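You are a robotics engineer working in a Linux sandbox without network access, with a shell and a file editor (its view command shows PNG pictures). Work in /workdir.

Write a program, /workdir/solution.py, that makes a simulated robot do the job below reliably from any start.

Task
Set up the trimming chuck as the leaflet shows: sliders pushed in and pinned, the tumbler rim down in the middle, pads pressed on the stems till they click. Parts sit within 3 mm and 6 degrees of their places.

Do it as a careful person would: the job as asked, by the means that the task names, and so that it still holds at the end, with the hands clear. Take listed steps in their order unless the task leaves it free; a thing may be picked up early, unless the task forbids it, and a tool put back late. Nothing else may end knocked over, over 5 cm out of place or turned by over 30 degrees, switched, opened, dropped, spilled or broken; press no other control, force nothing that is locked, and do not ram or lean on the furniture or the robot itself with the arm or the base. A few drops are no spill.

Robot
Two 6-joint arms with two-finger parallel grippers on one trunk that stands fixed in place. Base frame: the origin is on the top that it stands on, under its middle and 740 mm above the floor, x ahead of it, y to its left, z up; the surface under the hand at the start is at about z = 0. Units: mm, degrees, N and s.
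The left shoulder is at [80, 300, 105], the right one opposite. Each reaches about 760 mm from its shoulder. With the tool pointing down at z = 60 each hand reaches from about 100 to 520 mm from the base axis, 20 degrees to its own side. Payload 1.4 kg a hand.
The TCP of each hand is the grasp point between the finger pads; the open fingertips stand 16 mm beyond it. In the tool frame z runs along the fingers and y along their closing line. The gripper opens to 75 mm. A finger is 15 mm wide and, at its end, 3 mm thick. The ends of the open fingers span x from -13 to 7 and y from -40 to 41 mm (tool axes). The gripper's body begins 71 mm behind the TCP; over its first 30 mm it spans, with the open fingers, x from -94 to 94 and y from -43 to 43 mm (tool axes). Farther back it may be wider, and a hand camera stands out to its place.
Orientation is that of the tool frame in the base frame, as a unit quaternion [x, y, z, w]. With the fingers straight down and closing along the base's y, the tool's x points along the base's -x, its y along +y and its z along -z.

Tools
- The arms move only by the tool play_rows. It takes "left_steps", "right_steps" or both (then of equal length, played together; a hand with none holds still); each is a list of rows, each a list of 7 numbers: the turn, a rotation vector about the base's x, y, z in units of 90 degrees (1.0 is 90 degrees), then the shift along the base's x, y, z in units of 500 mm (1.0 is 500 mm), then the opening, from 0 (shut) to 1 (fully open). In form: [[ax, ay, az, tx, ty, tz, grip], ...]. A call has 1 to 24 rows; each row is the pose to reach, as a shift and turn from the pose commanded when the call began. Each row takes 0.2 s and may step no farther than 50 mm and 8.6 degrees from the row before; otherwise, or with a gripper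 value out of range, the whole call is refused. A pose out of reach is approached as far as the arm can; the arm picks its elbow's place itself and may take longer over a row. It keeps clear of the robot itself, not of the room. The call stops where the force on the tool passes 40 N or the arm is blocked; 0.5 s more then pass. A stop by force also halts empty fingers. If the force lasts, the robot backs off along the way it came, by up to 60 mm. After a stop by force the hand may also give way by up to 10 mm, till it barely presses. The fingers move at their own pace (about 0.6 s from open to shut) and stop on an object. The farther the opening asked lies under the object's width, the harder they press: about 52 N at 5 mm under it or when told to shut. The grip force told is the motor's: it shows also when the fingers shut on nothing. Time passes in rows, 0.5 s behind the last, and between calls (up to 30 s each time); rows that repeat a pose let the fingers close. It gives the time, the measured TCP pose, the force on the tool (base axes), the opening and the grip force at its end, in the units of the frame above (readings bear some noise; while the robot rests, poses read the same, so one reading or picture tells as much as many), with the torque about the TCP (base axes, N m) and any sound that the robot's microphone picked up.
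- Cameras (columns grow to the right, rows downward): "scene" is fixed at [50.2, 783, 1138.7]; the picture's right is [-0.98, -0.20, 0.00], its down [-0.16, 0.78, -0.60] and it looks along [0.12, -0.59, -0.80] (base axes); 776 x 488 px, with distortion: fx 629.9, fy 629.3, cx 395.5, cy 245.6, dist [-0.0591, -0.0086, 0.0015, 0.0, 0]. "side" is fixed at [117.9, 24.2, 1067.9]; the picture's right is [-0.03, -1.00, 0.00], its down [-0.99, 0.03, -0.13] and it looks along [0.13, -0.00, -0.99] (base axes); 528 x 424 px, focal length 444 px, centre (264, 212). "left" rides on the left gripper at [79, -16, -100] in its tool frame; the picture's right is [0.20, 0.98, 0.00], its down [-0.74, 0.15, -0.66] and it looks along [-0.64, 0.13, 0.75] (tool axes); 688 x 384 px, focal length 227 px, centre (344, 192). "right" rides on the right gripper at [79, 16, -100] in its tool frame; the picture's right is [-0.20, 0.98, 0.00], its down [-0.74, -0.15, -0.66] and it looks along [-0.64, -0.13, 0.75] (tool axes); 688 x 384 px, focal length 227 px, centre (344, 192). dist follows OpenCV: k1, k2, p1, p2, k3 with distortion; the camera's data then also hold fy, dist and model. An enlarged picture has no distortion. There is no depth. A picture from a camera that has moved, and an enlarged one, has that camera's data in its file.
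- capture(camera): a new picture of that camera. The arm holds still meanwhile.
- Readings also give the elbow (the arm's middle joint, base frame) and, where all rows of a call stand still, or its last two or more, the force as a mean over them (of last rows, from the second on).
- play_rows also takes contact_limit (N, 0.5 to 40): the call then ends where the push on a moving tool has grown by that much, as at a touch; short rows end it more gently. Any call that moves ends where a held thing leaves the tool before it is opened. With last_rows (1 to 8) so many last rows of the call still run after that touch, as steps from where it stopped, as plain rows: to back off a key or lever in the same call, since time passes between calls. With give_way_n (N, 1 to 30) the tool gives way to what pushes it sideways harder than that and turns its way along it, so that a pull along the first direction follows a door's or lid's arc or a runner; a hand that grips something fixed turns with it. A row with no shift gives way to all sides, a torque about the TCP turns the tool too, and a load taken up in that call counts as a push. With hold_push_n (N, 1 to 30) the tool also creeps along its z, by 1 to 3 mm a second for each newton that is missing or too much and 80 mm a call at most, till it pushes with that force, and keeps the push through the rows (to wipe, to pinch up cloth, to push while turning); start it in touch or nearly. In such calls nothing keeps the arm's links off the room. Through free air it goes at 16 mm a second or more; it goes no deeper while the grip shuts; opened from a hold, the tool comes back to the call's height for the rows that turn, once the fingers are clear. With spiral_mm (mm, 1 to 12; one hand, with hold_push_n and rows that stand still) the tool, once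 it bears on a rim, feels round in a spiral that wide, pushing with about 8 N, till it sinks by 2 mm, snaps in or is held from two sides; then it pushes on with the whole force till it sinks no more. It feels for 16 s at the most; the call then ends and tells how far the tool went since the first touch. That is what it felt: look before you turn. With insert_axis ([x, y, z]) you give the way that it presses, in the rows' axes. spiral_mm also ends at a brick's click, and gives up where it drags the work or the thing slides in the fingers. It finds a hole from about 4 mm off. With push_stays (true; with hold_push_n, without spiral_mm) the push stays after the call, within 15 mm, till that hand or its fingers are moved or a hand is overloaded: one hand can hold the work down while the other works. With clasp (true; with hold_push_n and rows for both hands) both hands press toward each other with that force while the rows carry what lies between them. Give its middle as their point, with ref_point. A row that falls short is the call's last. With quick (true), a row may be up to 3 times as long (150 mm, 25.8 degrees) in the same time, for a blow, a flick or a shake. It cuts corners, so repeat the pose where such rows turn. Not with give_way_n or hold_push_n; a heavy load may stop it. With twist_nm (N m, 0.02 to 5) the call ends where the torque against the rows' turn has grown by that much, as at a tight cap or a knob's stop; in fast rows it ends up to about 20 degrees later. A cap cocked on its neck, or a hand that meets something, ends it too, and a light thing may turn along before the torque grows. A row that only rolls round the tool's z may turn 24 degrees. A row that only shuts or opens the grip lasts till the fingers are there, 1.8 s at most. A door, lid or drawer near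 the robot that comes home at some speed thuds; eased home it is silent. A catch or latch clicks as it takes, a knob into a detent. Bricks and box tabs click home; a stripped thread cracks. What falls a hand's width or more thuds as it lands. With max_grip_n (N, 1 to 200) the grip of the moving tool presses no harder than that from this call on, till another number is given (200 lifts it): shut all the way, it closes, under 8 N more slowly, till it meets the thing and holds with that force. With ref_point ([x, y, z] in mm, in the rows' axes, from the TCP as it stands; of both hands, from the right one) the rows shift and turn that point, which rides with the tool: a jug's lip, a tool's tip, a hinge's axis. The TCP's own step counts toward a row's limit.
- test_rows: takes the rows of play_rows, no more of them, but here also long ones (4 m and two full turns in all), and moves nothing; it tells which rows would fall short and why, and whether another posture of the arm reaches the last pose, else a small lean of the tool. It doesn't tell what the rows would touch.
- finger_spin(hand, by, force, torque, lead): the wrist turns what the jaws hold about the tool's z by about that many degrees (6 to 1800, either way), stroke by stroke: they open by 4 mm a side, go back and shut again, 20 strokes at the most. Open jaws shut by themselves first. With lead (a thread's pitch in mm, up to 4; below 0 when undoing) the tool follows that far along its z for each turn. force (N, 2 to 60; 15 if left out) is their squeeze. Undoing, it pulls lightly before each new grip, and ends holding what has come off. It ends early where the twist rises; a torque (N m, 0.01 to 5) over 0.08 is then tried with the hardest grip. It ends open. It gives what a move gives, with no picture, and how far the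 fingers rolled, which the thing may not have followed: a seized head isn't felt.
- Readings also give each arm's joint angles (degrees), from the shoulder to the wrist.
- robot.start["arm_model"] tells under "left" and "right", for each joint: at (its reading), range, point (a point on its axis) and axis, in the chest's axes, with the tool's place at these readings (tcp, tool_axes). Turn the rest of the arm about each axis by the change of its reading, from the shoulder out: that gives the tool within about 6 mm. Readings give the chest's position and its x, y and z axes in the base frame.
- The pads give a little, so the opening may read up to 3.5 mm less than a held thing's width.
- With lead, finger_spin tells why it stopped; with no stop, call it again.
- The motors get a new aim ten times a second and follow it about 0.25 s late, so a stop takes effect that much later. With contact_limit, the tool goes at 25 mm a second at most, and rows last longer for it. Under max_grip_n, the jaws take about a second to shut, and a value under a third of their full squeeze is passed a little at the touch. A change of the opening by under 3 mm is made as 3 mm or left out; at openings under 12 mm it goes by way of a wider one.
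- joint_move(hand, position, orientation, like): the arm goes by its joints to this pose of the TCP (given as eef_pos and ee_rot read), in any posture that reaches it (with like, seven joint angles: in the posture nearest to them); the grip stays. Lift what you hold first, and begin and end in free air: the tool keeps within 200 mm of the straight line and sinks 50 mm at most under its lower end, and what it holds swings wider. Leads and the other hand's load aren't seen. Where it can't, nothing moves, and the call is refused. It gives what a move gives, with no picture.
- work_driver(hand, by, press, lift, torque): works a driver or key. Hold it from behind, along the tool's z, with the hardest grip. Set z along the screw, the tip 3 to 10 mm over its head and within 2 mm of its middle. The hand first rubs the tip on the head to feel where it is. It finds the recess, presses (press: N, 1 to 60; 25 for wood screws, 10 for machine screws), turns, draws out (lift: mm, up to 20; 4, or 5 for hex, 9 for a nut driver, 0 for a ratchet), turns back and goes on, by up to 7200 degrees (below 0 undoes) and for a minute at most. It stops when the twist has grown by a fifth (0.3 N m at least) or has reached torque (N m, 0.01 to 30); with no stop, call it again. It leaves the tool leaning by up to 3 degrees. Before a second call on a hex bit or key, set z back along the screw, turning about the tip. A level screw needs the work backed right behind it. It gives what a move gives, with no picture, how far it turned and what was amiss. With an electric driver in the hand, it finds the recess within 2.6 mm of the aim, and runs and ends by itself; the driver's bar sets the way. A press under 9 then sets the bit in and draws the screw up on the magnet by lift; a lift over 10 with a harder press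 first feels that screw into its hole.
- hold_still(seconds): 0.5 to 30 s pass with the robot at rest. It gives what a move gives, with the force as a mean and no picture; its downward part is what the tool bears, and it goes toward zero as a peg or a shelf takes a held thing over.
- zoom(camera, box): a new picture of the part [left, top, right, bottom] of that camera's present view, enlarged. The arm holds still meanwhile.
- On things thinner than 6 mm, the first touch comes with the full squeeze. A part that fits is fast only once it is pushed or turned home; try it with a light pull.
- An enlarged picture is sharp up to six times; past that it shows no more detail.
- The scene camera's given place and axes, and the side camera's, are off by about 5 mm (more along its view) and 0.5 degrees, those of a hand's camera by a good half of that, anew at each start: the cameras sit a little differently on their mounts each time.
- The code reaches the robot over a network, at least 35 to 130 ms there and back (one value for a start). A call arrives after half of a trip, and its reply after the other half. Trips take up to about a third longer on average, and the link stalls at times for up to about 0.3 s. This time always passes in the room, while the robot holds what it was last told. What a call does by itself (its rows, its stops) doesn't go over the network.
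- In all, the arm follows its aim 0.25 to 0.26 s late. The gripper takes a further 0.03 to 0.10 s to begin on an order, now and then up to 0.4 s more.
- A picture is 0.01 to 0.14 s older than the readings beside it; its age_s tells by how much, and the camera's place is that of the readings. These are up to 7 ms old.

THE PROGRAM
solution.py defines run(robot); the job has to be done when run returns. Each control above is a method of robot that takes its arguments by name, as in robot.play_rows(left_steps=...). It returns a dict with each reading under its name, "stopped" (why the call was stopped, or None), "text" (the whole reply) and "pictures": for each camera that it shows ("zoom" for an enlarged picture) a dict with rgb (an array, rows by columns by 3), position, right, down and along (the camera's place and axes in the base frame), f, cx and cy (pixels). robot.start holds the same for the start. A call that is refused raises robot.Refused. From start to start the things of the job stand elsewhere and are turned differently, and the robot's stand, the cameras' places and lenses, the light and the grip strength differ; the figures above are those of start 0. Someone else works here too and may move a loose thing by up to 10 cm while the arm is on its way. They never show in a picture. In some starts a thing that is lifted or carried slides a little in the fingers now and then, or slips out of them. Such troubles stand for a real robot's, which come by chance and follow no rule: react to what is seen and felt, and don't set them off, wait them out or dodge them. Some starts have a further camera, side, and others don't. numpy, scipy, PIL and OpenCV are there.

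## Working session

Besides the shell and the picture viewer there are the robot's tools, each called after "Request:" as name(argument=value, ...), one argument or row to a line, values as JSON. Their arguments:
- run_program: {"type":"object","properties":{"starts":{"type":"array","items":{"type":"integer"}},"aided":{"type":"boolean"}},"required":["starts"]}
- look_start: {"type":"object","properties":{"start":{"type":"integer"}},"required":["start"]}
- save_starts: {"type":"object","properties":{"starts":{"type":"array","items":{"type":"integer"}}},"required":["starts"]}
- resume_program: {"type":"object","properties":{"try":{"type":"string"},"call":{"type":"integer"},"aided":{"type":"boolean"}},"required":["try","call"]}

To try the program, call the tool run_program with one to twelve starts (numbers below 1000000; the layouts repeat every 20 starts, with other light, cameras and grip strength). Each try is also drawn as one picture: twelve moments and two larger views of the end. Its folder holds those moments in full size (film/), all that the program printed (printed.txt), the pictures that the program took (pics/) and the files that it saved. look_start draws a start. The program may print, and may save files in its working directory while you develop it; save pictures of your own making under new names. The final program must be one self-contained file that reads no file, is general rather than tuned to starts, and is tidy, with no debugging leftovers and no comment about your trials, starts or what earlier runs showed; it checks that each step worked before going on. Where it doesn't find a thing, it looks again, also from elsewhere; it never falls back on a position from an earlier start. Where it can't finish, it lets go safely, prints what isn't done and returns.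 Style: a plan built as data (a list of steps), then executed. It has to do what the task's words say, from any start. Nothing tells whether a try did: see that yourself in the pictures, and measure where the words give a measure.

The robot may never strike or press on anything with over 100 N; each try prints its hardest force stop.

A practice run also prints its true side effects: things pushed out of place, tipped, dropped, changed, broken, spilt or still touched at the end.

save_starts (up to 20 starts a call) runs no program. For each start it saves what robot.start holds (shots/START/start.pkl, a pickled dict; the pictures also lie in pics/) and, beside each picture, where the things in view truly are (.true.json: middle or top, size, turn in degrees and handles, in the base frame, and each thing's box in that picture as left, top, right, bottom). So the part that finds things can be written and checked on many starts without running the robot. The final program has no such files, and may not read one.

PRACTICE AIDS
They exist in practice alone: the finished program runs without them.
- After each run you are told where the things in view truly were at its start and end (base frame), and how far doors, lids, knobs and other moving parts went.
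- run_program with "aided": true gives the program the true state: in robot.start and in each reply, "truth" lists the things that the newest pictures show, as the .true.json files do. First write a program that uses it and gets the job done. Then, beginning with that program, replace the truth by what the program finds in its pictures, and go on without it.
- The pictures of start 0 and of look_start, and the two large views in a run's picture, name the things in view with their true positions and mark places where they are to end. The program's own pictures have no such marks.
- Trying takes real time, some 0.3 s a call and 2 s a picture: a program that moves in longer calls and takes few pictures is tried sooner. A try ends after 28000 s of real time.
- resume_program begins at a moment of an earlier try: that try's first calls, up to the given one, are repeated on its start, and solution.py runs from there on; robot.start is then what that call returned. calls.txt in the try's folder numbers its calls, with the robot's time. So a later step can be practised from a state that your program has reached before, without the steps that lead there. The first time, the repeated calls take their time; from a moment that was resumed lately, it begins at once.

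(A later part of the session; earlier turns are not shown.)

```bash
cd /workdir; cat src/c_shapes.py src/c_xparts.py src/d_cal.py
```

```text
# ---------------------------------------------------------------- the fixture
# Every place below is in the fixture's frame: on the table under the plate's middle, x along a channel.

BOARD_TOP, PLATE_TOP, CHANNEL_FLOOR = 12.0, 28.0, 35.8
CHANNELS = [pose(about(Z, 120 * k)) for k in range(3)]
BOARD_HALF = np.array([139.2, 308.7])


def fixture_shape():
    board = box(BOARD_HALF[0] * np.array([-1, 1]), BOARD_HALF[1] * np.array([-1, 1]), (0, 11.8))
    racks = [box((-33, 103), (252, 278), (12, 27.8)), box((-26, 106), (-191, -159), (12, 25.8))]
    plate = np.vstack([circle(120, 12, 32), circle(120, 27, 32), circle(119, PLATE_TOP, 32)])
    blocks = [board, plate] + racks
    edges = [edge for edge in box_edges(board) if edge[0][2] > 1] + box_edges(racks[0]) + box_edges(racks[1])
    for radius, z in ((120, 27), (119, PLATE_TOP), (31.9, 39.9), (30.4, 39.9)):
        edges += loop(circle(radius, z, 64))
    lane = [box((32, 116.8), (-21, 21), (PLATE_TOP, CHANNEL_FLOOR))]
    lane_edges = [((116.8, -21, PLATE_TOP), (116.8, 21, PLATE_TOP)), ((116.8, -15.4, 35.8), (116.8, 15.4, 35.8))]
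    lane_edges += loop(circle(3.5, CHANNEL_FLOOR, 12) + [74, 0, 0])
    for s in (-1, 1):
        wall = [(15.4 * s, 35.8), (18 * s, 40.4), (21 * s, 40.4), (21 * s, PLATE_TOP)]
        lane += [np.array([(x, y, z) for x in (60, 116.8) for y, z in wall]),
                 box((32, 60), (15.4 * s, 21 * s), (35.8, 40.4)), box((32, 60), (11.8 * s, 21 * s), (40.4, 43.5))]
        lane_edges += [((60 if z > PLATE_TOP else 32, y, z), (116.8, y, z)) for y, z in wall]
        lane_edges += [((116.8, 21 * s, PLATE_TOP), (116.8, 21 * s, 40.4)), ((32, 21 * s, PLATE_TOP), (32, 21 * s, 43.5))]
        lane_edges += loop(np.array([(32, 11.8 * s, 43.5), (60, 11.8 * s, 43.5), (60, 21 * s, 43.5), (32, 21 * s, 43.5)]))
    for channel in CHANNELS:
        blocks += [carry(channel, block) for block in lane]
        edges += [carry(channel, edge) for edge in lane_edges]
    lines = [edge for radius in (50, 70, 90, 110) for edge in loop(circle(radius, 28.1, 28))]
    return Shape(blocks, edges, lines, spacing=2.9)


def plate_shades():
    """Points on and round the plate, and how light each looks."""
    points = np.vstack([circle(r, PLATE_TOP, count, 7) for r, count in
                        ((15, 6), (46, 24), (64, 36), (82, 48), (98, 48), (111, 48), (127, 48), (135, 48))])
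    lanes = [carry(inverse(channel), points) for channel in CHANNELS]
    in_lane = np.any([(lane[:, 0] > 32) & (abs(lane[:, 1]) < 21) for lane in lanes], 0)
    on_board = np.hypot(points[:, 0], points[:, 1]) > 120
    points[:, 2] = np.select([on_board, in_lane], [BOARD_TOP, CHANNEL_FLOOR], PLATE_TOP)
    return points, np.select([on_board, in_lane], [0.2, 0.0], 1.0)


def ground_under(points):
    """The height of the table, the board or the plate."""
    on_board = (abs(points[..., :2]) < BOARD_HALF).all(-1)
    return np.where(np.hypot(points[..., 0], points[..., 1]) < 120, PLATE_TOP, BOARD_TOP * on_board)


FIXTURE = fixture_shape()
PLATE_SHADES = plate_shades()
RING = Shape([box((29.8, 32), (-6.3, 6.3), (PLATE_TOP, 40)) @ about(Z, side).T for side in np.arange(0, 360, 22.5)])
TABLE = Shape([box((-900, 900), (-1200, 1200), (-40, 0))])
CAMERA_POLE = Shape([np.vstack([circle(54, 0, 12), circle(54, 50, 12), circle(38, 110, 12)]),
                     np.vstack([circle(30, 110, 12), circle(30, 500, 12) - 90 * X])])
ARM_BASE = Shape([np.vstack([box((-38, 38), (-102, 102), (0,)), circle(38, 70, 12)])])


# ---------------------------------------------------------------- the leaflet
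# Its origin is the middle of the sheet's foot; the sheet leans back along x.

def on_sheet(across, up):
    return np.stack(np.broadcast_arrays(0.469 * np.asarray(up), 210.0 - across, 0.883 * np.asarray(up) + 1), -1)


DRAWINGS = [(58.5 + 101 * k, 192, 34, 0.5 if k else 0.3) for k in range(4)] + [
    (58.5, 54, 34, 0.6), (159.5, 51, 34, 0.6), (260.5, 68, 34, 0.1), (361.5, 66, 46, 0.0)]


def leaflet_shape():
    sheet = on_sheet(np.array([0, 420, 420, 0]), [0, 0, 297, 297])
    lines = [on_sheet(np.array([8, 412]), up) for up in (8, 138.5, 269)]
    lines += [on_sheet(8 + 101 * k, [8, 269]) for k in range(5)]
    return Shape([np.vstack([sheet, sheet[:2] + [193, 0, 0]])], loop(sheet), lines, spacing=4)


def leaflet_shades():
    """Points on the sheet and on the table before it, and how light each looks."""
    across, up = (a.ravel() for a in np.meshgrid(np.arange(5, 420, 14.0), np.arange(4, 240, 14.0)))
    shades = np.ones(len(up))
    for x, y, height, shade in DRAWINGS:
        shades[np.hypot((across - x) / 46, (up - y) / height) < 1] = shade
    table = np.array(list(itertools.product((-4, -10), np.arange(-205, 210, 10.0), (0,))))
    return np.vstack([on_sheet(across, up), table]), np.r_[shades, np.full(len(table), 0.5)]


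LEAFLET = leaflet_shape()
LEAFLET_SHADES = leaflet_shades()


# ---------------------------------------------------------------- the hand, in its tool frame

FULL_OPENING, FINGERTIP = 75.0, 16.3
FINGER_SECTIONS = [(FINGERTIP, -4.4, 0, 2.7), (-11, -29, 0.8, 7.6), (-40, -58, 2.4, 20), (-54, -95, 3, 28), (-70, -95, 3, 30)]
FINGER = [np.vstack([box((back, 7), (inner, outer), (z,)) for z, back, inner, outer in pair])
          for pair in zip(FINGER_SECTIONS, FINGER_SECTIONS[1:])]
PALM = [box((-95, 8), (-48, 48), (-108, -70)), np.vstack([circle(32, z, 8) - [44, 0, 0] for z in (-108, -150)])]


def on_both_fingers(points, opening):
    points = np.asarray(points, float) + [0, opening / 2, 0]
    return [points, points * [1, -1, 1]]


@functools.lru_cache(None)
def hand_shape(opening):
    return Shape([block for section in FINGER for block in on_both_fingers(section, opening)] + PALM)


def open_fingers():
    """The outline that a hand's camera sees of its fully open fingers."""
    outline = [(7, 22.97, -48), (7, 7.63, -11.1), (7, 2.72, FINGERTIP), (7, 0, FINGERTIP), (-4.4, 0, FINGERTIP),
               (-19, 0.11, 0), (-39.4, 1.62, -22), (-57.9, 3.0, -40)]
    edges = [edge for finger in on_both_fingers(outline, FULL_OPENING) for edge in zip(finger, finger[1:])]
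    return Shape([box((-1, 1), (-1, 1), (200, 201))], edges, spacing=0.75)


OPEN_FINGERS = open_fingers()
FINGER_SKIN = np.vstack([skin(section, 3.5 if k == 0 else 8) for k, section in enumerate(FINGER)])
PALM_SKIN = np.vstack([skin(block, 12) for block in PALM])
CAMERA_SKIN = np.vstack([skin(box((66, 99), (-31, 0), (-124, -90)), 12), np.linspace((-15, 0, -135), (70, -16, -115), 8)])


@functools.lru_cache(None)
def hand_skin(side, opening):
    """Points all over a hand, and the room that each needs round it."""
    camera = CAMERA_SKIN * [1, 1 if side == "left" else -1, 1]
    points = np.vstack(on_both_fingers(FINGER_SKIN, opening) + [PALM_SKIN, camera])
    return points, np.interp(points[:, 2], [-70, -11, FINGERTIP], [7, 2.5, 1])


# ---------------------------------------------------------------- the parts
# Each part's origin is the middle of its foot, with z up as it sits in the chuck.

def slider_shape():
    def flange(z):
        return np.array([(-27, -13, z), (-24, -15, z), (27, -15, z), (27, 15, z), (-24, 15, z), (-27, 13, z)], float)

    deck, tower = box((-3.2, 27), (-11, 11), (3.8, 7.8)), box((-27, -3.2), (-11, 11), (3.8, 28))
    edges = loop(flange(0)) + loop(flange(3.8))[:5] + list(zip(flange(0), flange(3.8))) + box_edges(tower)
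    edges += [edge for edge in box_edges(deck) if edge[1][0] > 0]
    edges += loop(circle(3.8, 7.8, 12) + [PIN_HOLE, 0, 0])
    return Shape([np.vstack([flange(0), flange(3.8)]), deck, tower], edges, spacing=0.94)


def leanings(*tilts, spins=(0,)):
    """Rotations that tip a part by each tilt towards all sides."""
    return [about(Z, side) @ about(Y, tilt) @ about(Z, spin - side) for tilt in tilts for spin in spins
            for side in (range(0, 360, 15 if tilt > 60 else 45) if tilt % 180 else (0,))]


class Hold:
    """One way to take a part: the tool's pose in the part's frame, the width there, and how unwelcome it is.

    In an askew hold the part may turn as the fingers close, so it serves only to put the part down elsewhere."""

    def __init__(self, tool, width, cost, askew=False):
        self.tool, self.width, self.cost, self.askew = tool, width, cost, askew


def holds_at(point, width, spins=(0,), cost=0.0):
    """Holds that pinch a part at a point, leaning by all angles about the closing line, deep or at the fingertips.

    A part so thin that the fingers would meet the ground may be taken by their very ends."""
    contacts = [((-1, 0, 7.5), 0), ((1, 0, 11.5), 1.5)] + [((3, 0, 13.3), 4)] * (width < 20)
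    return [Hold(hand_pose(point, spin, lean) @ pose(None, -np.array(contact)), width, cost + extra + (lean / 30) ** 2)
            for spin in spins for lean in (*range(-170, 181, 10), -135, -55, -45, 45, 55, 135)
            for contact, extra in contacts]


def askew_holds(point, width):
    """Holds that pinch a square post over its corners."""
    return [Hold(hand_pose(point, spin, lean) @ pose(None, (-1, 0, -9.5)), width, 4 + (lean / 30) ** 2, askew=True)
            for spin in range(0, 360, 30) if spin % 90 for lean in range(-40, 41, 10)]


def holds_by_faces(point, width):
    """Holds that pinch a round part along its axis."""
    return [Hold(pose(about(X, side), point) @ pose(TOOL_DOWN, (-1, 0, 4)), width, 3.0) for side in (90, -90)]


class Kind:
    """What all parts of one sort share.

    tint: how surely a pixel has their colour, from the logarithms of red over green and green over blue.
    rests: the ways in which they may lie.  seats: their places in the chuck.  racked: their places in a rack.
    On the way to a seat they come down from rise, are guided over the last depth, and then slide inward.
    pushes: the forces to try till they are home."""

    def __init__(self, name, shape, tint, rests, holds, seats, rise, depth, pushes,
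                 slide=0.0, clicks=False, painted=None, racked=(), round=True, squeeze=200):
        self.name, self.shape, self.tint, self.rests, self.seats = name, shape, tint, rests, seats
        self.rise, self.depth, self.slide, self.pushes, self.clicks = rise, depth, slide, pushes, clicks
        self.painted, self.racked, self.round, self.squeeze = painted or shape, racked, round, squeeze
        self.spins = np.array([pose(about(Z, spin)) for spin in (YAWS if round else (0,))])
        self.skin = np.vstack([skin(block.corners[::1 if len(block.corners) < 20 else 2], 5) for block in shape.blocks])
        self.holds = [hold for hold in holds
                      if shape.gap(carry(hold.tool, np.vstack(on_both_fingers(FINGER_SKIN, hold.width)))).min() > -2.5]

    def way_out(self, seat):
        """The shift that frees a part from a seat."""
        return self.slide * self.seats[seat][:3, 0] if self.slide else self.depth * Z


def in_channels(radius, z):
    return [channel @ pose(None, (radius, 0, z)) for channel in CHANNELS]


STEM_HOLE, PIN_HOLE, SLIDER_HOME = -18.0, 15.0, 59.0
PIN_HEAD = [(9, 15), (9, 31), (7, 33)]
PAD_PROFILE = [(14.85, 0), (16.85, 2), (16.85, 18), (14.85, 20)]
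YAWS = range(0, 360, 15)

SLIDER = Kind("slider", slider_shape(), round=False,
              tint=lambda u, v: -0.4 - u - v,
              rests=leanings(0, 22, spins=YAWS) + [about(Z, yaw) @ about(axis, tilt) for yaw in YAWS for axis, tilt in
                                                   ((X, 99), (X, -99), (Y, -90), (Y, 146))],
              holds=holds_at((-15, 0, 22.5), 22, (0, 180)) + holds_at((-15.1, 0, 22), 23.8, (90, 270), 0.7)
              + askew_holds((-15, 0, 21), 32),
              seats=in_channels(SLIDER_HOME, CHANNEL_FLOOR), rise=20, depth=4.6, slide=33, pushes=(8, 8, 10, 12))
PIN = Kind("pin", turned_shape([[(2, 0), (3, 1), (3, 15)], PIN_HEAD], [(3, 1)] + PIN_HEAD),
           painted=turned_shape([PIN_HEAD], []),
           tint=lambda u, v: np.minimum(u - 0.33, (0.55 * u - v) * 1.5),
           rests=leanings(0, 25, 70, 90, 180), holds=holds_at((0, 0, 28.5), 18),
           racked=[pose(None, (x, 265, 12.8)) for x in (90, 35, -20)],
           seats=in_channels(SLIDER_HOME + PIN_HOLE, 28.8), rise=30, depth=15, pushes=(8, 13, 18))
STEM = Kind("stem", turned_shape([[(5, 0), (6, 1), (6, 48)], [(4, 48), (4, 59), (3, 60)]],
                                 [(6, 1), (6, 48), (4, 48), (4, 59), (3, 60)]),
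            tint=None, rests=leanings(0, 90), holds=holds_at((0, 0, 39), 12),
            racked=[pose(None, (x, -175, 11.9)) for x in (90, 40, -10)],
            seats=in_channels(SLIDER_HOME + STEM_HOLE, 43.7), rise=36, depth=20, pushes=(8, 13, 18))
TUMBLER = Kind("tumbler", turned_shape([[(28, 0), (21.2, 83), (19.3, 85)]], [(28, 0), (21.2, 83), (19.3, 85)], 1.5),
               tint=lambda u, v: np.minimum(np.minimum(u - 0.34, v - 0.6 * u), 0.8 - v),
               rests=leanings(0, 16, 95, 180), squeeze=18,
               holds=holds_at((0, 0, 68), 45.5) + holds_at((0, 0, 54), 47.5, cost=0.5),
               seats=[pose(None, (0, 0, PLATE_TOP))], rise=86, depth=36, pushes=(3, 5))
PAD = Kind("pad", turned_shape([PAD_PROFILE], [(4.5, 0)] + PAD_PROFILE),
           tint=lambda u, v: (v - 1.2 * u - 0.45) / 2,
           rests=leanings(0, 20, 40, 90, 140, 180), holds=holds_at((0, 0, 12.5), 33) + holds_by_faces((0, 0, 10), 20),
           seats=in_channels(SLIDER_HOME + STEM_HOLE, 91.7), rise=30, depth=12, pushes=(14, 20, 26, 32), clicks=True)
KINDS = [SLIDER, PIN, STEM, TUMBLER, PAD]


class Part:
    """One part: where it lies and the views that tell so, or which arm holds it and how."""

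    def __init__(self, kind, at, merit, views):
        self.kind, self.at, self.merit, self.views = kind, at, merit, views
        self.holder, self.in_hand, self.width, self.askew = None, None, None, False
        self.seat, self.clicked, self.facing = None, False, 0.0

    def place(self):
        return self.holder.tool() @ self.in_hand if self.holder else self.at

    def middle(self):
        return carry(self.place(), self.kind.shape.middle)

    def corners(self):
        return carry(self.place(), self.kind.shape.corners)

    def doubt(self):
        return 0.0 if self.seat is not None else 1.5 if self.merit > 0.72 else 5.0

    def skin_in_hand(self):
        return carry(self.in_hand, self.kind.skin)


# ---------------------------------------------------------------- arm calibration

def camera_mount(side):
    s = 1 if side == "left" else -1
    axes = np.array([[0.2029 * s, 0.9792, 0], [-0.7384, 0.153 * s, -0.6568], [-0.6431, 0.1332 * s, 0.7541]]).T
    u, _, vt = np.linalg.svd(axes)
    return pose(u @ vt, [78.6, -16.2 * s, -99.8])


def gravity_levers(q):
    """How hard the hand's weight bears on each joint, as a share of the most it can."""
    upper, fore, hand = np.cumsum(q[..., 1:4], -1).T
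    wrist = -150 * np.sin(hand)
    elbow = wrist + FOREARM[0] * np.cos(fore) + FOREARM[2] * np.sin(fore)
    levers = np.zeros_like(q)
    levers[..., 1:4] = np.array([(elbow + UPPER_ARM * np.sin(upper)) / 400, elbow / 300, wrist / 120]).T
    return levers


class Calibration:
    """Where an arm truly is in the fixture's frame at given joint readings, learnt from its camera's views.

    Unknowns: the six joints' offsets and sags, the tilt and shift of the arm's foot."""

    SPREAD = np.r_[np.radians([4] + [2.5] * 5), np.radians([0.6] * 6), np.radians([0.15, 0.15, 0.01]), 25, 25, 2]
    SCATTER = np.r_[np.radians([0.15] * 3), [0.5] * 3]

    def __init__(self, side):
        self.side = side
        self.mount = camera_mount(side)
        self.restart(np.eye(4))

    def restart(self, base):
        self.first_base = self.base = base
        self.x = np.zeros(len(self.SPREAD))
        self.covariance = np.diag(self.SPREAD ** 2)
        self.sightings = []

    def foot(self):
        return carry(self.base, ARM_FOOT[self.side])

    def links(self, q):
        bent = q + self.x[:6]
        points, axes, tool = links(self.side, bent + self.x[6:12] * gravity_levers(bent))
        return carry(self.base, points), axes @ self.base[:3, :3].T, self.base @ tool

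    def joints(self, tool):
        """The readings at which the tool truly has this pose."""
        q = joints_for(self.side, inverse(self.base) @ tool)
        return q - self.x[:6] - self.x[6:12] * gravity_levers(q)

    def camera(self, q):
        """The camera's pose, and how each unknown turns and shifts it."""
        points, axes, tool = self.links(q)
        camera = tool @ self.mount
        joint = np.r_[axes.T, np.cross(axes, camera[:3, 3] - points).T]
        foot = np.eye(6)
        foot[3:, :3] = np.cross(np.eye(3), camera[:3, 3] - points[0]).T
        return camera, np.c_[joint, joint * gravity_levers(q), foot]

    def doubt(self, q):
        terms = self.camera(q)[1]
        return terms @ self.covariance @ terms.T + np.diag(self.SCATTER ** 2)

    def learn(self, q, camera, information):
        scatter = np.linalg.inv(information + 1e-6 * np.eye(6)) + np.diag(self.SCATTER ** 2)
        self.sightings = [s for s in self.sightings if abs(s[0] - q).max() > 0.05][-59:]
        self.sightings.append((q, camera, np.linalg.inv(scatter)))
        for _ in range(3 if len(self.sightings) < 6 else 1):
            self.solve()

    def solve(self):
        information = np.diag(self.SPREAD ** -2.0)
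        pull = -information @ self.x
        for q, camera, weight in self.sightings:
            guess, terms = self.camera(q)
            miss = np.r_[turn_vector(camera @ inverse(guess)), camera[:3, 3] - guess[:3, 3]]
            if len(self.sightings) > 5:
                weight = weight / (1 + miss @ weight @ miss / 30)
            information += terms.T @ weight @ terms
            pull += terms.T @ weight @ miss
        self.covariance = np.linalg.inv(information)
        self.x = self.x + self.covariance @ pull
        self.base = moved(self.first_base, self.x[12:], carry(self.first_base, ARM_FOOT[self.side]))
```

```bash
cd /workdir; cat src/e_find.py
```

```text
# ---------------------------------------------------------------- finding the fixture, the leaflet, the fingers

def find_fixture(view):
    """Fits the fixture in a view whose camera is known only roughly, in the robot's frame."""
    poses = flat_poses(np.arange(180, 520, 12), np.arange(-280, 281, 12), np.arange(-60, 60, 12))
    match = functools.partial(shade_match, view, PLATE_SHADES)
    at = poses[match(poses).argmax()]
    at = climb(match, at, at[:3, 3], (3, 3, 5), (8, 8, 12))
    fits = [fit_edges(FIXTURE, at @ channel, [view], belief(3, 8), [8, 6, 4, 3, 2]) for channel in CHANNELS]
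    return max(fits, key=lambda fit: fit.count * fit.support)


def find_leaflet(views):
    def match(poses):
        return sum(shade_match(view, LEAFLET_SHADES, poses) for view in views)

    poses = flat_poses(np.arange(145, 290, 8), np.arange(-240, 241, 12), np.arange(-24, 25, 4))
    at = climb(match, poses[match(poses).argmax()], 200 * X, (0.01, 0.01, 3), (6, 8, 0.01))
    return fit_edges(LEAFLET, at, views, belief((0.05, 0.05, 2), (5, 5, 0.1)), [6, 4, 3, 2])


def find_fingers(views):
    """Fits the open fingers in views whose cameras stand where they are meant to, in the tool frame."""
    camera = views[0].camera
    across = np.arange(-10, 10.1, 0.7)
    poses = [pose(None, camera[:3, :3] @ shift) for shift in itertools.product(across, across, np.arange(-12, 13, 3))]
    at = poses[sum(edge_match(view, OPEN_FINGERS, poses) for view in views).argmax()]
    return fit_edges(OPEN_FINGERS, at, views, belief(0.3, 4), [7, 5, 3, 2], pivot=camera[:3, 3])


# ---------------------------------------------------------------- finding parts

GROUND = Shape([block.corners for block in TABLE.blocks + FIXTURE.blocks + RING.blocks])
WORK_AREA = np.array([[-300, -470], [230, 440]])


def colour_ratios(rgb):
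    light = np.log(rgb + 4)
    return light[..., :2] - light[..., 1:]


def plate_colour(views):
    """The colour cast of a camera, from the grey plate."""
    points = PLATE_SHADES[0][PLATE_SHADES[1] == 1]
    seen = [sample(view.smooth(), view.project(points))[view.shows(points)] for view in views]
    return np.median(colour_ratios(np.vstack(seen)), 0)


def paint(kind, view):
    """For each pixel, from -1 where it hasn't a kind's colour to 1 where it has."""
    if kind.name not in view.layers:
        u, v = np.moveaxis(colour_ratios(view.smooth()) - view.cast, -1, 0)
        view.layers[kind.name] = np.clip(kind.tint(u, v) / 0.04, -1, 1) * (view.smooth().max(2) > 22)
    return view.layers[kind.name].astype(np.float32)


def open_pixels(view, distance):
    """Pixels where nothing known stands in front of something this far from the camera."""
    points = view.camera[:3, 3] + distance * view.rays(view.pixels()).reshape(-1, 3)
    return cv2.erode(view.shows(points, -1).reshape(view.height, view.width).astype(np.uint8), np.ones((3, 3)))


def colour_agreement(kind, at, view):
    """The share of a part's picture that has its colour, less the share of a band round it; and how much is in view."""
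    small = view.around(carry(at, kind.painted.middle), kind.painted.radius * 1.5, 64)
    free = open_pixels(small, distance_to(view, carry(at, kind.painted.middle)) - kind.painted.radius / 2) * small.valid
    whole = small.silhouette(kind.painted, at)
    others = [small.silhouette(shape, place) for shape, place, _ in view.screens if shape is kind.shape]
    inside, band = whole * free, (cv2.dilate(whole, np.ones((7, 7))) - whole) * free * (1 - np.max(others + [0 * whole], 0))
    colour = (paint(kind, small) + 1) / 2
    return ((colour * inside).sum() / (inside.sum() + 1) - (colour * band).sum() / (band.sum() + 20),
            inside.sum() / (whole.sum() + 1))


def height_over_ground(kind, at):
    return GROUND.gap(carry(at, kind.skin)).min()


def is_upright(at):
    return at[2, 2] > 0.9995


def distance_to(view, point):
    return np.linalg.norm(point - view.camera[:3, 3])


def refit(kind, at, views, prior=None, mm=3.0, pivot=None, expected=None):
    """Fits a part that lies within some mm of a guess. Without a prior, one that stands upright stays so, at its height."""
    if prior is None:
        prior = belief((0.2, 0.2, 8), (3, 3, 0.7)) if is_upright(at) else belief(8, 3)
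    middle, radius = carry(at, kind.shape.middle), kind.shape.radius + 12
    views = [view.behind(*view.screens, (FIXTURE, HERE, -1.0)) for view in views]
    scales = [view.f / distance_to(view, middle) for view in views]
    coarse = [view.around(middle, radius, int(4 * radius)) if scale > 2.5 else view for view, scale in zip(views, scales)]
    expected = at if expected is None else expected
    fit = fit_edges(kind.shape, at, coarse, prior, [max(3, mm * min(max(scales), 2)), 3, 2], pivot, expected)
    if max(scales) > 2.5:
        fit = fit_edges(kind.shape, fit.at, views, prior, [max(scales) * 0.7 + 2, 4, 3], pivot, expected)
    return fit


def merit(kind, fit, views):
    """How well some views bear out a fitted part: near 1 for a true one."""
    socketed = seat_entered(kind, fit.at) is not None or any(not differ(kind, fit.at, hole, 4, 8) for hole in kind.racked)
    afloat = 0 if socketed else max(0, abs(height_over_ground(kind, fit.at)) - 2) / 15
    if kind.tint is None:
        buried = not socketed and GROUND.gap(carry(fit.at, np.outer((8, 24, 40), Z))).min() < 3
        return fit.support - afloat - buried / 2
    agreements, shares = np.array([colour_agreement(kind, fit.at, view) for view in views]).T
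    agreement = agreements @ shares / (shares.sum() + 1e-3)
    return (fit.support + agreement) / 2 * min(1, 0.4 + shares.max()) - afloat - 0.04 * (not is_upright(fit.at))


def hole_side(at, view):
    """How surely an enlarged view shows that a pad's hole is in its foot (up to 1), or in its top (down to -1)."""
    sight = unit(view.camera[:3, 3] - carry(at, PAD.shape.middle)) @ at[:3, 2]
    rings = carry(at, [circle(radius, 20 * (sight > 0)) for radius in (3.2, 7, 10.8)])
    seen = view.shows(rings.reshape(-1, 3)).reshape(3, -1).all(0)
    if not seen.any() or view.f < 2 * distance_to(view, at[:3, 3]):
        return 0.0
    shades = np.log(sample(view.smooth(), view.project(rings[:, seen])).sum(-1) + 12)
    at_rim, on_face = abs(np.diff(shades, axis=0)).mean(1)
    holed = np.clip((at_rim - on_face - 0.09) / 0.06, -1, 1)
    return -np.sign(sight) * holed * seen.mean() * np.clip((abs(sight) - 0.15) / 0.25, 0, 1)


def guesses_for(kind, view, pixel, tries):
    """Some poses, all different, in which a part would cover a patch of its colour."""
    middle = kind.painted.middle
    rough = view.at_height(pixel, BOARD_TOP + middle[2])
    small = view.around(rough, kind.painted.radius * 2.4, 84)
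    signal = paint(kind, small) * open_pixels(small, distance_to(view, rough) - kind.painted.radius) * small.valid
    floors = [0.0, BOARD_TOP] + [PLATE_TOP, CHANNEL_FLOOR] * bool(np.hypot(rough[0], rough[1]) < 150)
    guesses = []
    for rest, floor in itertools.product(kind.rests, floors):
        height = floor - ((kind.shape.corners - middle) @ rest[2]).min()
        at = pose(rest, small.at_height(np.array([small.cx, small.cy]), height) - rest @ middle)
        stamp = small.silhouette(kind.painted, at)[18:-18, 18:-18].astype(np.float32)
        _, score, _, corner = cv2.minMaxLoc(cv2.matchTemplate(signal, stamp, cv2.TM_CCORR))
        place = small.at_height(np.array([small.cx, small.cy]) + corner - 18, height)
        guesses.append((score, pose(rest, place - rest @ middle)))
    guesses = [at for _, at in sorted(guesses, key=lambda guess: -guess[0])]
    guesses = [at for at in guesses[:40 * tries] if abs(height_over_ground(kind, at)) < (3 if is_upright(at) else 6)]
    chosen = [at for at in (*kind.racked, *kind.seats) if covers(kind, at, view, pixel)]
    chosen += [at for at in guesses if is_upright(at)][:1]
    for at in guesses:
        if len(chosen) <= tries and all(differ(kind, at, other, 5, 25) for other in chosen):
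            chosen.append(at)
    return chosen


def best_fit(kind, guesses, views):
    """The pose, fitted from one of the guesses, that the views bear out best, and its merit."""
    fits = [refit(kind, at, views) for at in guesses]
    return max([(fit.at, merit(kind, fit, views)) for fit in fits] + [(HERE, -1)], key=lambda found: found[1])


def offset(kind, a, b):
    """How far two poses of a part lie apart (mm, degrees); a round part's turn about its axis doesn't count."""
    distance = np.linalg.norm(carry(a, kind.shape.middle) - carry(b, kind.shape.middle))
    return distance, angle(a[:3, 2], b[:3, 2]) if kind.round else apart(a, b)[1]


def differ(kind, a, b, mm, degrees):
    distance, turned = offset(kind, a, b)
    return distance > mm or turned > degrees


def seat_entered(kind, at):
    """The seat that a part is in, wholly or in part, or None."""
    for seat, home in enumerate(kind.seats):
        way = kind.way_out(seat)
        share = np.clip((at - home)[:3, 3] @ way / (way @ way), 0, 0.8)
        if not differ(kind, at, shifted(home, share * way), 3, 8):
            return seat
    return None


def covers(kind, at, view, pixel):
    """Whether a pixel lies on or next to a part."""
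    sight = carry(at, kind.painted.middle) - view.camera[:3, 3]
    return np.linalg.norm(np.cross(sight, unit(view.rays(pixel)))) < kind.painted.radius + 4


def stem_guesses(view, count=4):
    """For the places where a picture shows two edges a stem's width apart: the poses that a stem might have there."""
    eye = view.camera[:3, 3]
    grid = np.array(list(itertools.product(*(np.arange(-240, 241, 3.0) + centre for centre in eye[:2]), (0,))))
    grid[:, 2] = ground_under(grid)
    grid = grid[view.shows(grid + 8 * Z, 6) & (np.linalg.norm(grid - eye, axis=1) < 290)]
    picture = np.log(cv2.GaussianBlur(view.smooth(), (0, 0), view.f / 300) + 20)
    found = []
    for axis in [Z] + [about(Z, yaw) @ X for yaw in np.arange(0, 180, 7.5)]:
        middles = grid + (6 + 24 * axis[2]) * Z
        across = np.cross(axis, middles - eye)
        across /= np.linalg.norm(across, axis=1, keepdims=True)
        stations = middles[:, None] + np.outer(np.linspace(-15, 15, 5), axis)
        shades = [sample(picture, view.project(stations + mm * across[:, None])) for mm in (-8, -4, 4, 8)] if len(grid) else []
        steps = [np.linalg.norm(outer - inner, axis=2) for outer, inner in zip(shades[::3], shades[1:3])]
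        scores = np.min([step / (step + 0.3) for step in steps], 0).mean(1) if steps else np.zeros(0)
        found += [(scores[k], middles[k], axis) for k in np.argsort(-scores)[:12]]
    places = []
    for _, middle, axis in sorted(found, key=lambda option: -option[0]):
        if len(places) < count and all(np.linalg.norm(middle - other) > 20 for other, _ in places):
            places.append((middle, axis))
    return [stems_along(middle, axis) for middle, axis in places]


def stems_along(middle, axis):
    """Poses of a stem on a line, either way round, with its middle near a point."""
    return [pose(onto(Z, way), middle + (shift - 30) * way) for way in (axis, -axis) for shift in (-7, 0, 7, 14) if way[2] > -0.9]


def patches(kind, view):
    """The middles of patches of a kind's colour that nothing known explains and that may be such a part."""
    coloured = (paint(kind, view) > 0).astype(np.uint8)
    for shape, at, _ in view.screens:
        if shape is kind.shape or shape.radius > 100:
            coloured &= 1 - cv2.dilate(view.silhouette(shape, at), np.ones((5, 5)))
    count, labels, stats, middles = cv2.connectedComponentsWithStats(cv2.morphologyEx(coloured, cv2.MORPH_OPEN, np.ones((3, 3))))
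    found = []
    for k in np.argsort(-stats[1:, 4]) + 1:
        place = view.at_height(middles[k], BOARD_TOP + kind.painted.middle[2])
        depth = carry(inverse(view.camera), place)[2]
        size = stats[k, 4] / (view.f * kind.painted.radius / depth) ** 2
        within = (place[:2] > WORK_AREA[0]).all() and (place[:2] < WORK_AREA[1]).all()
        if within and 0.35 < size < 12 and np.linalg.norm(place - view.camera[:3, 3]) < 400:
            found.append(middles[k])
    return found
```

```bash
cd /workdir; cat src/h_cell.py
```

```text
# ---------------------------------------------------------------- the robot at its table

UNSEEN = Shape([box((-300, 170), (-480, 480), (0, 98))])
SEARCH_GRID = np.array(list(itertools.product(np.arange(-275, 180, 35.0), np.arange(-455, 440, 35.0), (24,))))
FIRST_VIEWS = [(320, 90, 45), (300, 200, 30), (270, 40, 55), (350, 150, 60), (230, 150, 30), (300, 0, 70)]


class Cell:
    """The arms, and what is known of the things on the table."""

    def __init__(self, robot):
        self.robot = robot
        self.arms = [Arm(robot, "left"), Arm(robot, "right")]
        self.parts = [Part(STEM, at, 0.5, []) for at in STEM.racked]
        self.leaflet = pose(None, (145, 0, 0))
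        self.unseen, self.last_loss = SEARCH_GRID, None
        self.wary = True
        self.pressed = set()

    def of_kind(self, kind):
        return [part for part in self.parts if part.kind is kind]

    def loose(self, kind):
        return [part for part in self.of_kind(kind) if part.seat is None and not part.holder]

    def seated(self, kind, seat):
        return next((part for part in self.of_kind(kind) if part.seat == seat), None)

    def obstacles(self, *without, blanket=False):
        feet = [arm.calibration.foot() * [1, 1, 0] for arm in self.arms if arm.calibration.sightings]
        placed = [(TABLE, HERE, 0), (FIXTURE, HERE, 0), (RING, HERE, 0), (LEAFLET, self.leaflet, 4)]
        base = next(arm.calibration.base for arm in self.arms if arm.calibration.sightings)
        placed += [(ARM_BASE, pose(base[:3, :3], foot), 0) for foot in feet]
        placed.append((CAMERA_POLE, pose(base[:3, :3], np.mean(feet, 0) - 60 * base[:3, 0]) if len(feet) == 2 else base, 0))
        placed += [(part.kind.shape, part.at, part.doubt()) for part in self.parts if not part.holder and part not in without]
        return Obstacles(placed + [(UNSEEN, HERE, 0)] * (self.wary or blanket))

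    def travel(self, arm, goal, rest=1):
        """Takes an arm through free air to these readings; the other arm makes way first."""
        for other in self.arms:
            if other is not arm:
                self.park(other)
        self.swing(arm, goal, rest)

    def park(self, arm):
        if not arm.is_parked():
            self.swing(arm, PARKED[arm.side], 0)

    def swing(self, arm, goal, rest):
        path = route(arm, goal, self.obstacles(), self.obstacles(blanket=True))
        if path is None:
            arm.mishaps.append(arm.tool(goal))
            raise Setback(f"no free way for the {arm.side} arm")
        arm.trim, arm.sag = HERE, np.zeros(6)
        arm.follow(path, rest)

    def screened(self, view, *without):
        """A view that knows what may stand in front of these parts."""
        parts = [(part.kind.shape, part.place(), 0.3) for part in self.parts if part not in without]
        return view.behind(view.hand, (LEAFLET, self.leaflet, 0), *parts)

    def placed(self, view, arm):
        view.camera, view.cast = arm.camera(), arm.cast
        view.hand = (hand_shape(round(arm.width())), arm.tool(), 1.0)
        return self.screened(view)

    def picture(self, arm, box=None):
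        if box is None:
            return self.placed(View(self.robot.capture(camera=arm.side)["pictures"][arm.side]), arm)
        return self.placed(View(self.robot.zoom(camera=arm.side, box=box)["pictures"]["zoom"]), arm)

    def close_up(self, arm, wide, points):
        """An enlarged picture of the part of a wide one that holds these points."""
        pixels = wide.project(points)
        size = np.array([wide.width, wide.height])
        half = size * np.clip((np.ptp(pixels, axis=0) / size).max() * 0.6, 1 / 12, 0.5)
        middle = np.clip((pixels.min(0) + pixels.max(0)) / 2, half, size - half)
        return self.picture(arm, np.r_[middle - half, middle + half].round().astype(int).tolist())

    def look(self, arm, closely=None):
        """A wide picture, and an enlarged one of some points if asked; the fixture in them tells where the hand is."""
        views = [self.picture(arm)]
        if closely is not None:
            views.append(self.close_up(arm, views[0], closely))
        guess = views[0].camera
        prior = np.linalg.inv(4 * arm.calibration.doubt(arm.q))
        for reaches in ([5, 3, 2], [12, 9, 6, 4, 3, 2]):
            fit = fit_edges(FIXTURE, HERE, views[:1], prior, reaches, guess[:3, 3])
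            if fit.support > 0.68:
                break
        else:
            start = climb(functools.partial(shade_match, views[0], PLATE_SHADES), HERE, guess[:3, 3], 1.5, 5)
            other = fit_edges(FIXTURE, start, views[:1], prior / 4, [6, 4, 3, 2], guess[:3, 3], HERE)
            fit = other if other.count > max(400, 1.2 * fit.count) else fit
        if fit.count > 80 and fit.support > 0.55:
            if closely is not None:
                fit = fit_edges(FIXTURE, fit.at, views, prior, [4, 2.5], guess[:3, 3], HERE)
            camera = inverse(fit.at) @ guess
            arm.calibration.learn(arm.q, camera, fit.information)
            arm.trim = camera @ inverse(arm.calibration.camera(arm.q)[0])
            views = [self.placed(view, arm) for view in views]
        LOG.append(dict(what='look',side=arm.side,q=arm.q,views=views,fit=fit,guess=guess,reply=arm.reply,tool=arm.tool(),width=arm.width(),n=self.robot.n,parts=[(p.kind.name,p.place(),p.merit,p.seat,bool(p.holder)) for p in self.parts]))  #DBG
        return views

    def hidden(self, part, camera):
        """The share of a part that other parts hide from a camera."""
        points = carry(part.at, part.kind.skin[::3])
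        return np.any([other.kind.shape.hides(carry(inverse(other.at), points), carry(inverse(other.at), camera[:3, 3]), -0.5)
                       for other in self.parts if other is not part and not other.holder], 0).mean()

    def vantage(self, point, distance, arms=None, avoid=(), watch=None):
        """An arm, and readings at which its camera sees the point from about this far below the tool.

        It keeps to other headings than the tool poses to avoid, and sees as much as it can of a part to watch."""
        options = []
        for arm, heading, lean in itertools.product(arms or self.arms, range(0, 360, 15), (-15, -5, 5, 15, 25, 35)):
            tool = hand_pose(point, heading, lean)
            for farther in (0, 25, 50):
                q = arm.joints(shifted(tool, -(distance + farther) * tool[:3, 2]))
                if q is not None and not any(apart(arm.tool(q), other)[1] < 40 for other in avoid):
                    cost = abs(q - arm.q).sum() + abs(q[5]) / 2 + abs(lean) / 12 + farther / 20 + 2 / slack(arm.side, q)
                    options.append((cost + 1.5 * arm.is_parked(), arm, q))
        obstacles, best = self.obstacles(), (math.inf, None, None)
        for cost, arm, q in sorted(options, key=lambda option: option[0])[:250]:
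            if cost < best[0] and watch:
                camera = arm.tool(q) @ arm.calibration.mount
                face_on = abs(unit(camera[:3, 3] - point) @ watch.at[:3, 2])
                cost += 20 * self.hidden(watch, camera) + 20 * max(0, 0.5 - face_on) * (watch.kind is PAD)
            if cost < best[0] and obstacles.hand_room(arm, q, arm.grip) >= 8:
                best = (cost, arm, q)
        return best[1:]

    def meet_fixture(self, arm):
        """Finds the fixture with an arm's camera, and learns how the arm and the camera truly stand."""
        s = 1 if arm.side == "left" else -1
        for x, y, heading in FIRST_VIEWS:
            arm.follow([joints_for(arm.side, hand_pose((x, s * y, 155), -s * heading, 8))])
            view = self.picture(arm)
            fit = find_fixture(view.behind(view.hand))
            if fit.support > 0.62 and fit.count > 600:
                break
        else:
            raise Setback("the chuck plate was not found")
        camera = inverse(fit.at) @ arm.camera()
        yaw = about(Z, -math.degrees(math.atan2(fit.at[1, 0], fit.at[0, 0])))
        arm.calibration.restart(pose(yaw, -yaw @ fit.at[:3, 3] * [1, 1, 0]))
        arm.calibration.learn(arm.q, camera, fit.information)
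        wides, fingers = [], []
        for point in (None, (-40, 70 * s, 28), (30, 10 * s, 28), (-70, -10 * s, 28)):
            if point is not None:
                q = self.vantage(point, 115, [arm], [view.camera @ inverse(arm.calibration.mount) for view in wides])[1]
                if q is None:
                    continue
                self.swing(arm, q, 1)
            wide, close = self.look(arm, carry(arm.tool(), box((7,), (-52, 52), (-25, 25))))
            wides.append(wide)
            fingers.append(close.behind())
            fingers[-1].camera = camera_mount(arm.side)
            fit = find_fingers(fingers)
            arm.calibration.mount = inverse(fit.at) @ camera_mount(arm.side)
            arm.calibration.solve()
        print('fingers %.2f'%fit.support,(inverse(fit.at)@camera_mount(arm.side))[:3,3]-camera_mount(arm.side)[:3,3])  #DBG
        if fit.support < 0.5:
            raise Setback(f"the {arm.side} camera doesn't show its fingers")
        arm.cast = plate_colour(wides)
        for view in wides:
            view.cast = arm.cast
        return wides

    def get_bearings(self):
        """Calibrates both arms on the fixture, and finds the leaflet."""
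        for arm in self.arms:
            arm.rebase(4)
            arm.follow([PARKED[arm.side]], 0)
        wides = []
        for arm in self.arms:
            wides += self.meet_fixture(arm)
            if arm is self.arms[0]:
                self.park(arm)
        self.leaflet = find_leaflet([view.behind(view.hand) for view in wides]).at
        for view in wides[1:4] + wides[5:]:
            self.notice(view)
            self.unseen = self.unseen[~self.covered(view, 330)]

    # ------------------------------------------------------------ keeping track of the parts

    def notice(self, view, *studied):
        """Brings the loose parts up to date with a wide picture."""
        for kind in KINDS:
            if kind.tint is None:
                continue
            verdicts = {part: self.verdict(part, view) for part in self.loose(kind) if part not in studied}
            doubted = [part for part, verdict in verdicts.items() if verdict != "fine"]
            for pixel in patches(kind, self.screened(view, *doubted)):
                known = next((part for part in doubted if covers(kind, part.at, view, pixel)), None)
                self.identify(kind, view, pixel, known, 3)
                doubted = [part for part in doubted if part is not known]
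            for part in doubted:
                if verdicts[part] == "gone":
                    print('   gone',kind.name,part.middle())  #DBG
                    self.forget(part)
            surplus = len(self.of_kind(kind)) - len(kind.seats)
            if surplus > 0:
                weakest = sorted(self.loose(kind), key=lambda part: part.merit + (part in studied))[:surplus]
                self.parts = [part for part in self.parts if part not in weakest or part.merit > 0.65]

    def verdict(self, part, view):
        """What a view says of a loose part: that it is fine, gone, or worth a new fit."""
        distance = distance_to(view, part.middle())
        if distance > 380 or not view.inside(view.project(part.middle()), 8):
            return "fine"
        agreement, share = colour_agreement(part.kind, part.at, self.screened(view, part))
        if share < 0.6:
            return "fine"
        news = all(angle(part.middle() - view.camera[:3, 3], part.middle() - old.camera[:3, 3]) > 20
                   or distance < 0.8 * distance_to(old, part.middle()) for old in part.views)
        unsure = part.merit < 0.75 or not is_upright(part.at)
        return "gone" if agreement < 0.2 else "unsure" if agreement < 0.5 or (unsure and news) else "fine"

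    def identify(self, kind, view, pixel, known, tries):
        """Fits a part to a patch of its colour, along with its earlier views where it hasn't moved since."""
        views = [view]
        guesses = guesses_for(kind, self.screened(view, known), pixel, tries)
        at, score = best_fit(kind, guesses + [known.at] if known else guesses, [self.screened(view, known)])
        if known and known.views:
            both = views + sorted(known.views, key=lambda old: distance_to(old, known.middle()) / old.f ** 0.5)[:2]
            joint_at, joint_score = best_fit(kind, [at, known.at, *guesses], [self.screened(v, known) for v in both])
            if joint_score > score - 0.17:
                at, score, views = joint_at, joint_score, both
        print('   id',kind.name,'known' if known else 'new',carry(at,kind.shape.middle).round(),'tilt %.0f merit %.2f views %d'%(angle(at[:3,2],Z),score,len(views)))  #DBG
        if known:
            if score > min(0.45, known.merit):
                self.refitted(known, at, score, views)
        elif score > 0.45 and all(offset(kind, at, part.place())[0] > kind.painted.radius for part in self.of_kind(kind)):
            self.parts.append(Part(kind, at, score, views))

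    def refitted(self, part, at, score, views):
        """Takes a new fit of a part. A pad looks alike both ways up but for its hole, so all that was seen of that counts."""
        if part.kind is PAD:
            facing = part.facing * (at[:3, 2] @ part.at[:3, 2]) / 2 + hole_side(at, self.screened(views[0], part))
            part.facing, at = abs(facing), at if facing >= 0 else at @ pose(about(X, 180), 20 * Z)
        part.at, part.merit, part.views = at, score, views

    def forget(self, part):
        """Gives a part up as lost; the search for it will begin where it last was."""
        self.unseen, self.last_loss = SEARCH_GRID, part.middle()
        self.parts.remove(part)

    def spot_stems(self, arm, wide):
        """Looks closely at whatever may be a stem in a wide picture; bare steel has no colour to go by."""
        for guesses in stem_guesses(self.screened(wide)):
            if self.missing([STEM]):
                close = self.close_up(arm, wide, carry(guesses[0], 1.3 * (STEM.shape.corners - 7 * Z)))
                at, score = best_fit(STEM, guesses, [close])
                print('   stem?',carry(at,STEM.shape.middle).round(),'tilt %.0f merit %.2f'%(angle(at[:3,2],Z),score))  #DBG
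                if score > 0.7 and all(offset(STEM, at, part.place())[0] > 10 for part in self.of_kind(STEM)):
                    self.parts.append(Part(STEM, at, score, [close]))

    def missing(self, kinds):
        return [kind for kind in kinds if sum(part.merit >= 0.5 for part in self.of_kind(kind)) < len(kind.seats)]

    def search(self, kinds):
        """Looks round till all parts of these kinds are known: first at the board, or where one was lost."""
        while self.missing(kinds) and len(self.unseen):
            beyond = (np.maximum(abs(self.unseen[:, :2]) - BOARD_HALF, 0) if self.last_loss is None
                      else (self.unseen - self.last_loss)[:, :2])
            weights = np.exp(-np.linalg.norm(beyond, axis=1) / 70)
            spacing = np.linalg.norm(self.unseen[:, None] - self.unseen, axis=2)
            best = (np.exp(-(spacing / 90) ** 2) @ weights).argmax()
            point = self.unseen[best]
            self.unseen = self.unseen[spacing[best] > 30]
            arm, q = self.vantage(point, 125)
            print('  search',point,arm and arm.side,len(self.unseen),[k.name for k in self.missing(kinds)])  #DBG
            if arm:
                self.travel(arm, q)
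                wide = self.look(arm)[0]
                self.notice(wide)
                if self.missing([STEM]):
                    self.spot_stems(arm, wide)
                self.unseen = self.unseen[~self.covered(wide, 250 if self.missing([STEM]) else 330)]

    def covered(self, view, distance):
        """Which of the places yet to be searched a view shows from near enough."""
        return self.screened(view).shows(self.unseen, 14) & (np.linalg.norm(self.unseen - view.camera[:3, 3], axis=1) < distance)

    def study(self, arm, part):
        """Looks closely at a part that lies before the hand; tells whether it is there, and forgets it if not.

        It counts as seated once it has been pressed home and is seen to be there."""
        kind = part.kind
        wide, close = self.look(arm, carry(pose(None, part.middle()), box(*[np.array([-1, 1]) * (0.6 * kind.shape.radius + 8)] * 3)))
        at, score = best_fit(kind, [part.at], [self.screened(close, part)])
        if kind is STEM:
            if score < 0.75 or at[2, 2] < 0.9:
                guesses = sum(stem_guesses(self.screened(close, part)), stems_along(carry(at, kind.shape.middle), at[:3, 2]))
                at, score = best_fit(kind, [at, *guesses], [self.screened(close, part)])
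            self.refitted(part, at, score - 0.15, [close])
        elif score > 0.74 and is_upright(at):
            self.refitted(part, at, score, [close])
        else:
            part.merit = min(part.merit, 0.4)
            for view in (close, wide):
                pixel = next((p for p in patches(kind, self.screened(view, part)) if covers(kind, part.at, view, p)), None)
                if pixel is not None and part.merit < 0.7:
                    self.identify(kind, view, pixel, part, 7)
            if part.merit < min(0.7, score - 0.1):
                self.refitted(part, at, score, [close])
        seat = seat_entered(kind, part.at)
        home = (kind, seat) in self.pressed and not differ(kind, part.at, kind.seats[seat], 2.2, 4.5)
        part.seat = seat if home else None
        print('   study',kind.name,part.middle(),'tilt %.0f merit %.2f'%(angle(part.at[:3,2],Z),part.merit),'first %.2f'%score,'' if seat is None else 'seat %d %s %s %.1f'%(seat,home,(inverse(kind.seats[seat])@part.at)[:3,3],offset(kind,part.at,kind.seats[seat])[1]))  #DBG
        LOG[-1]['fitted']=[(kind.name,part.at)]  #DBG
        if part.merit <= 0.5:
            self.forget(part)
        self.notice(wide, part)
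        return part in self.parts
```

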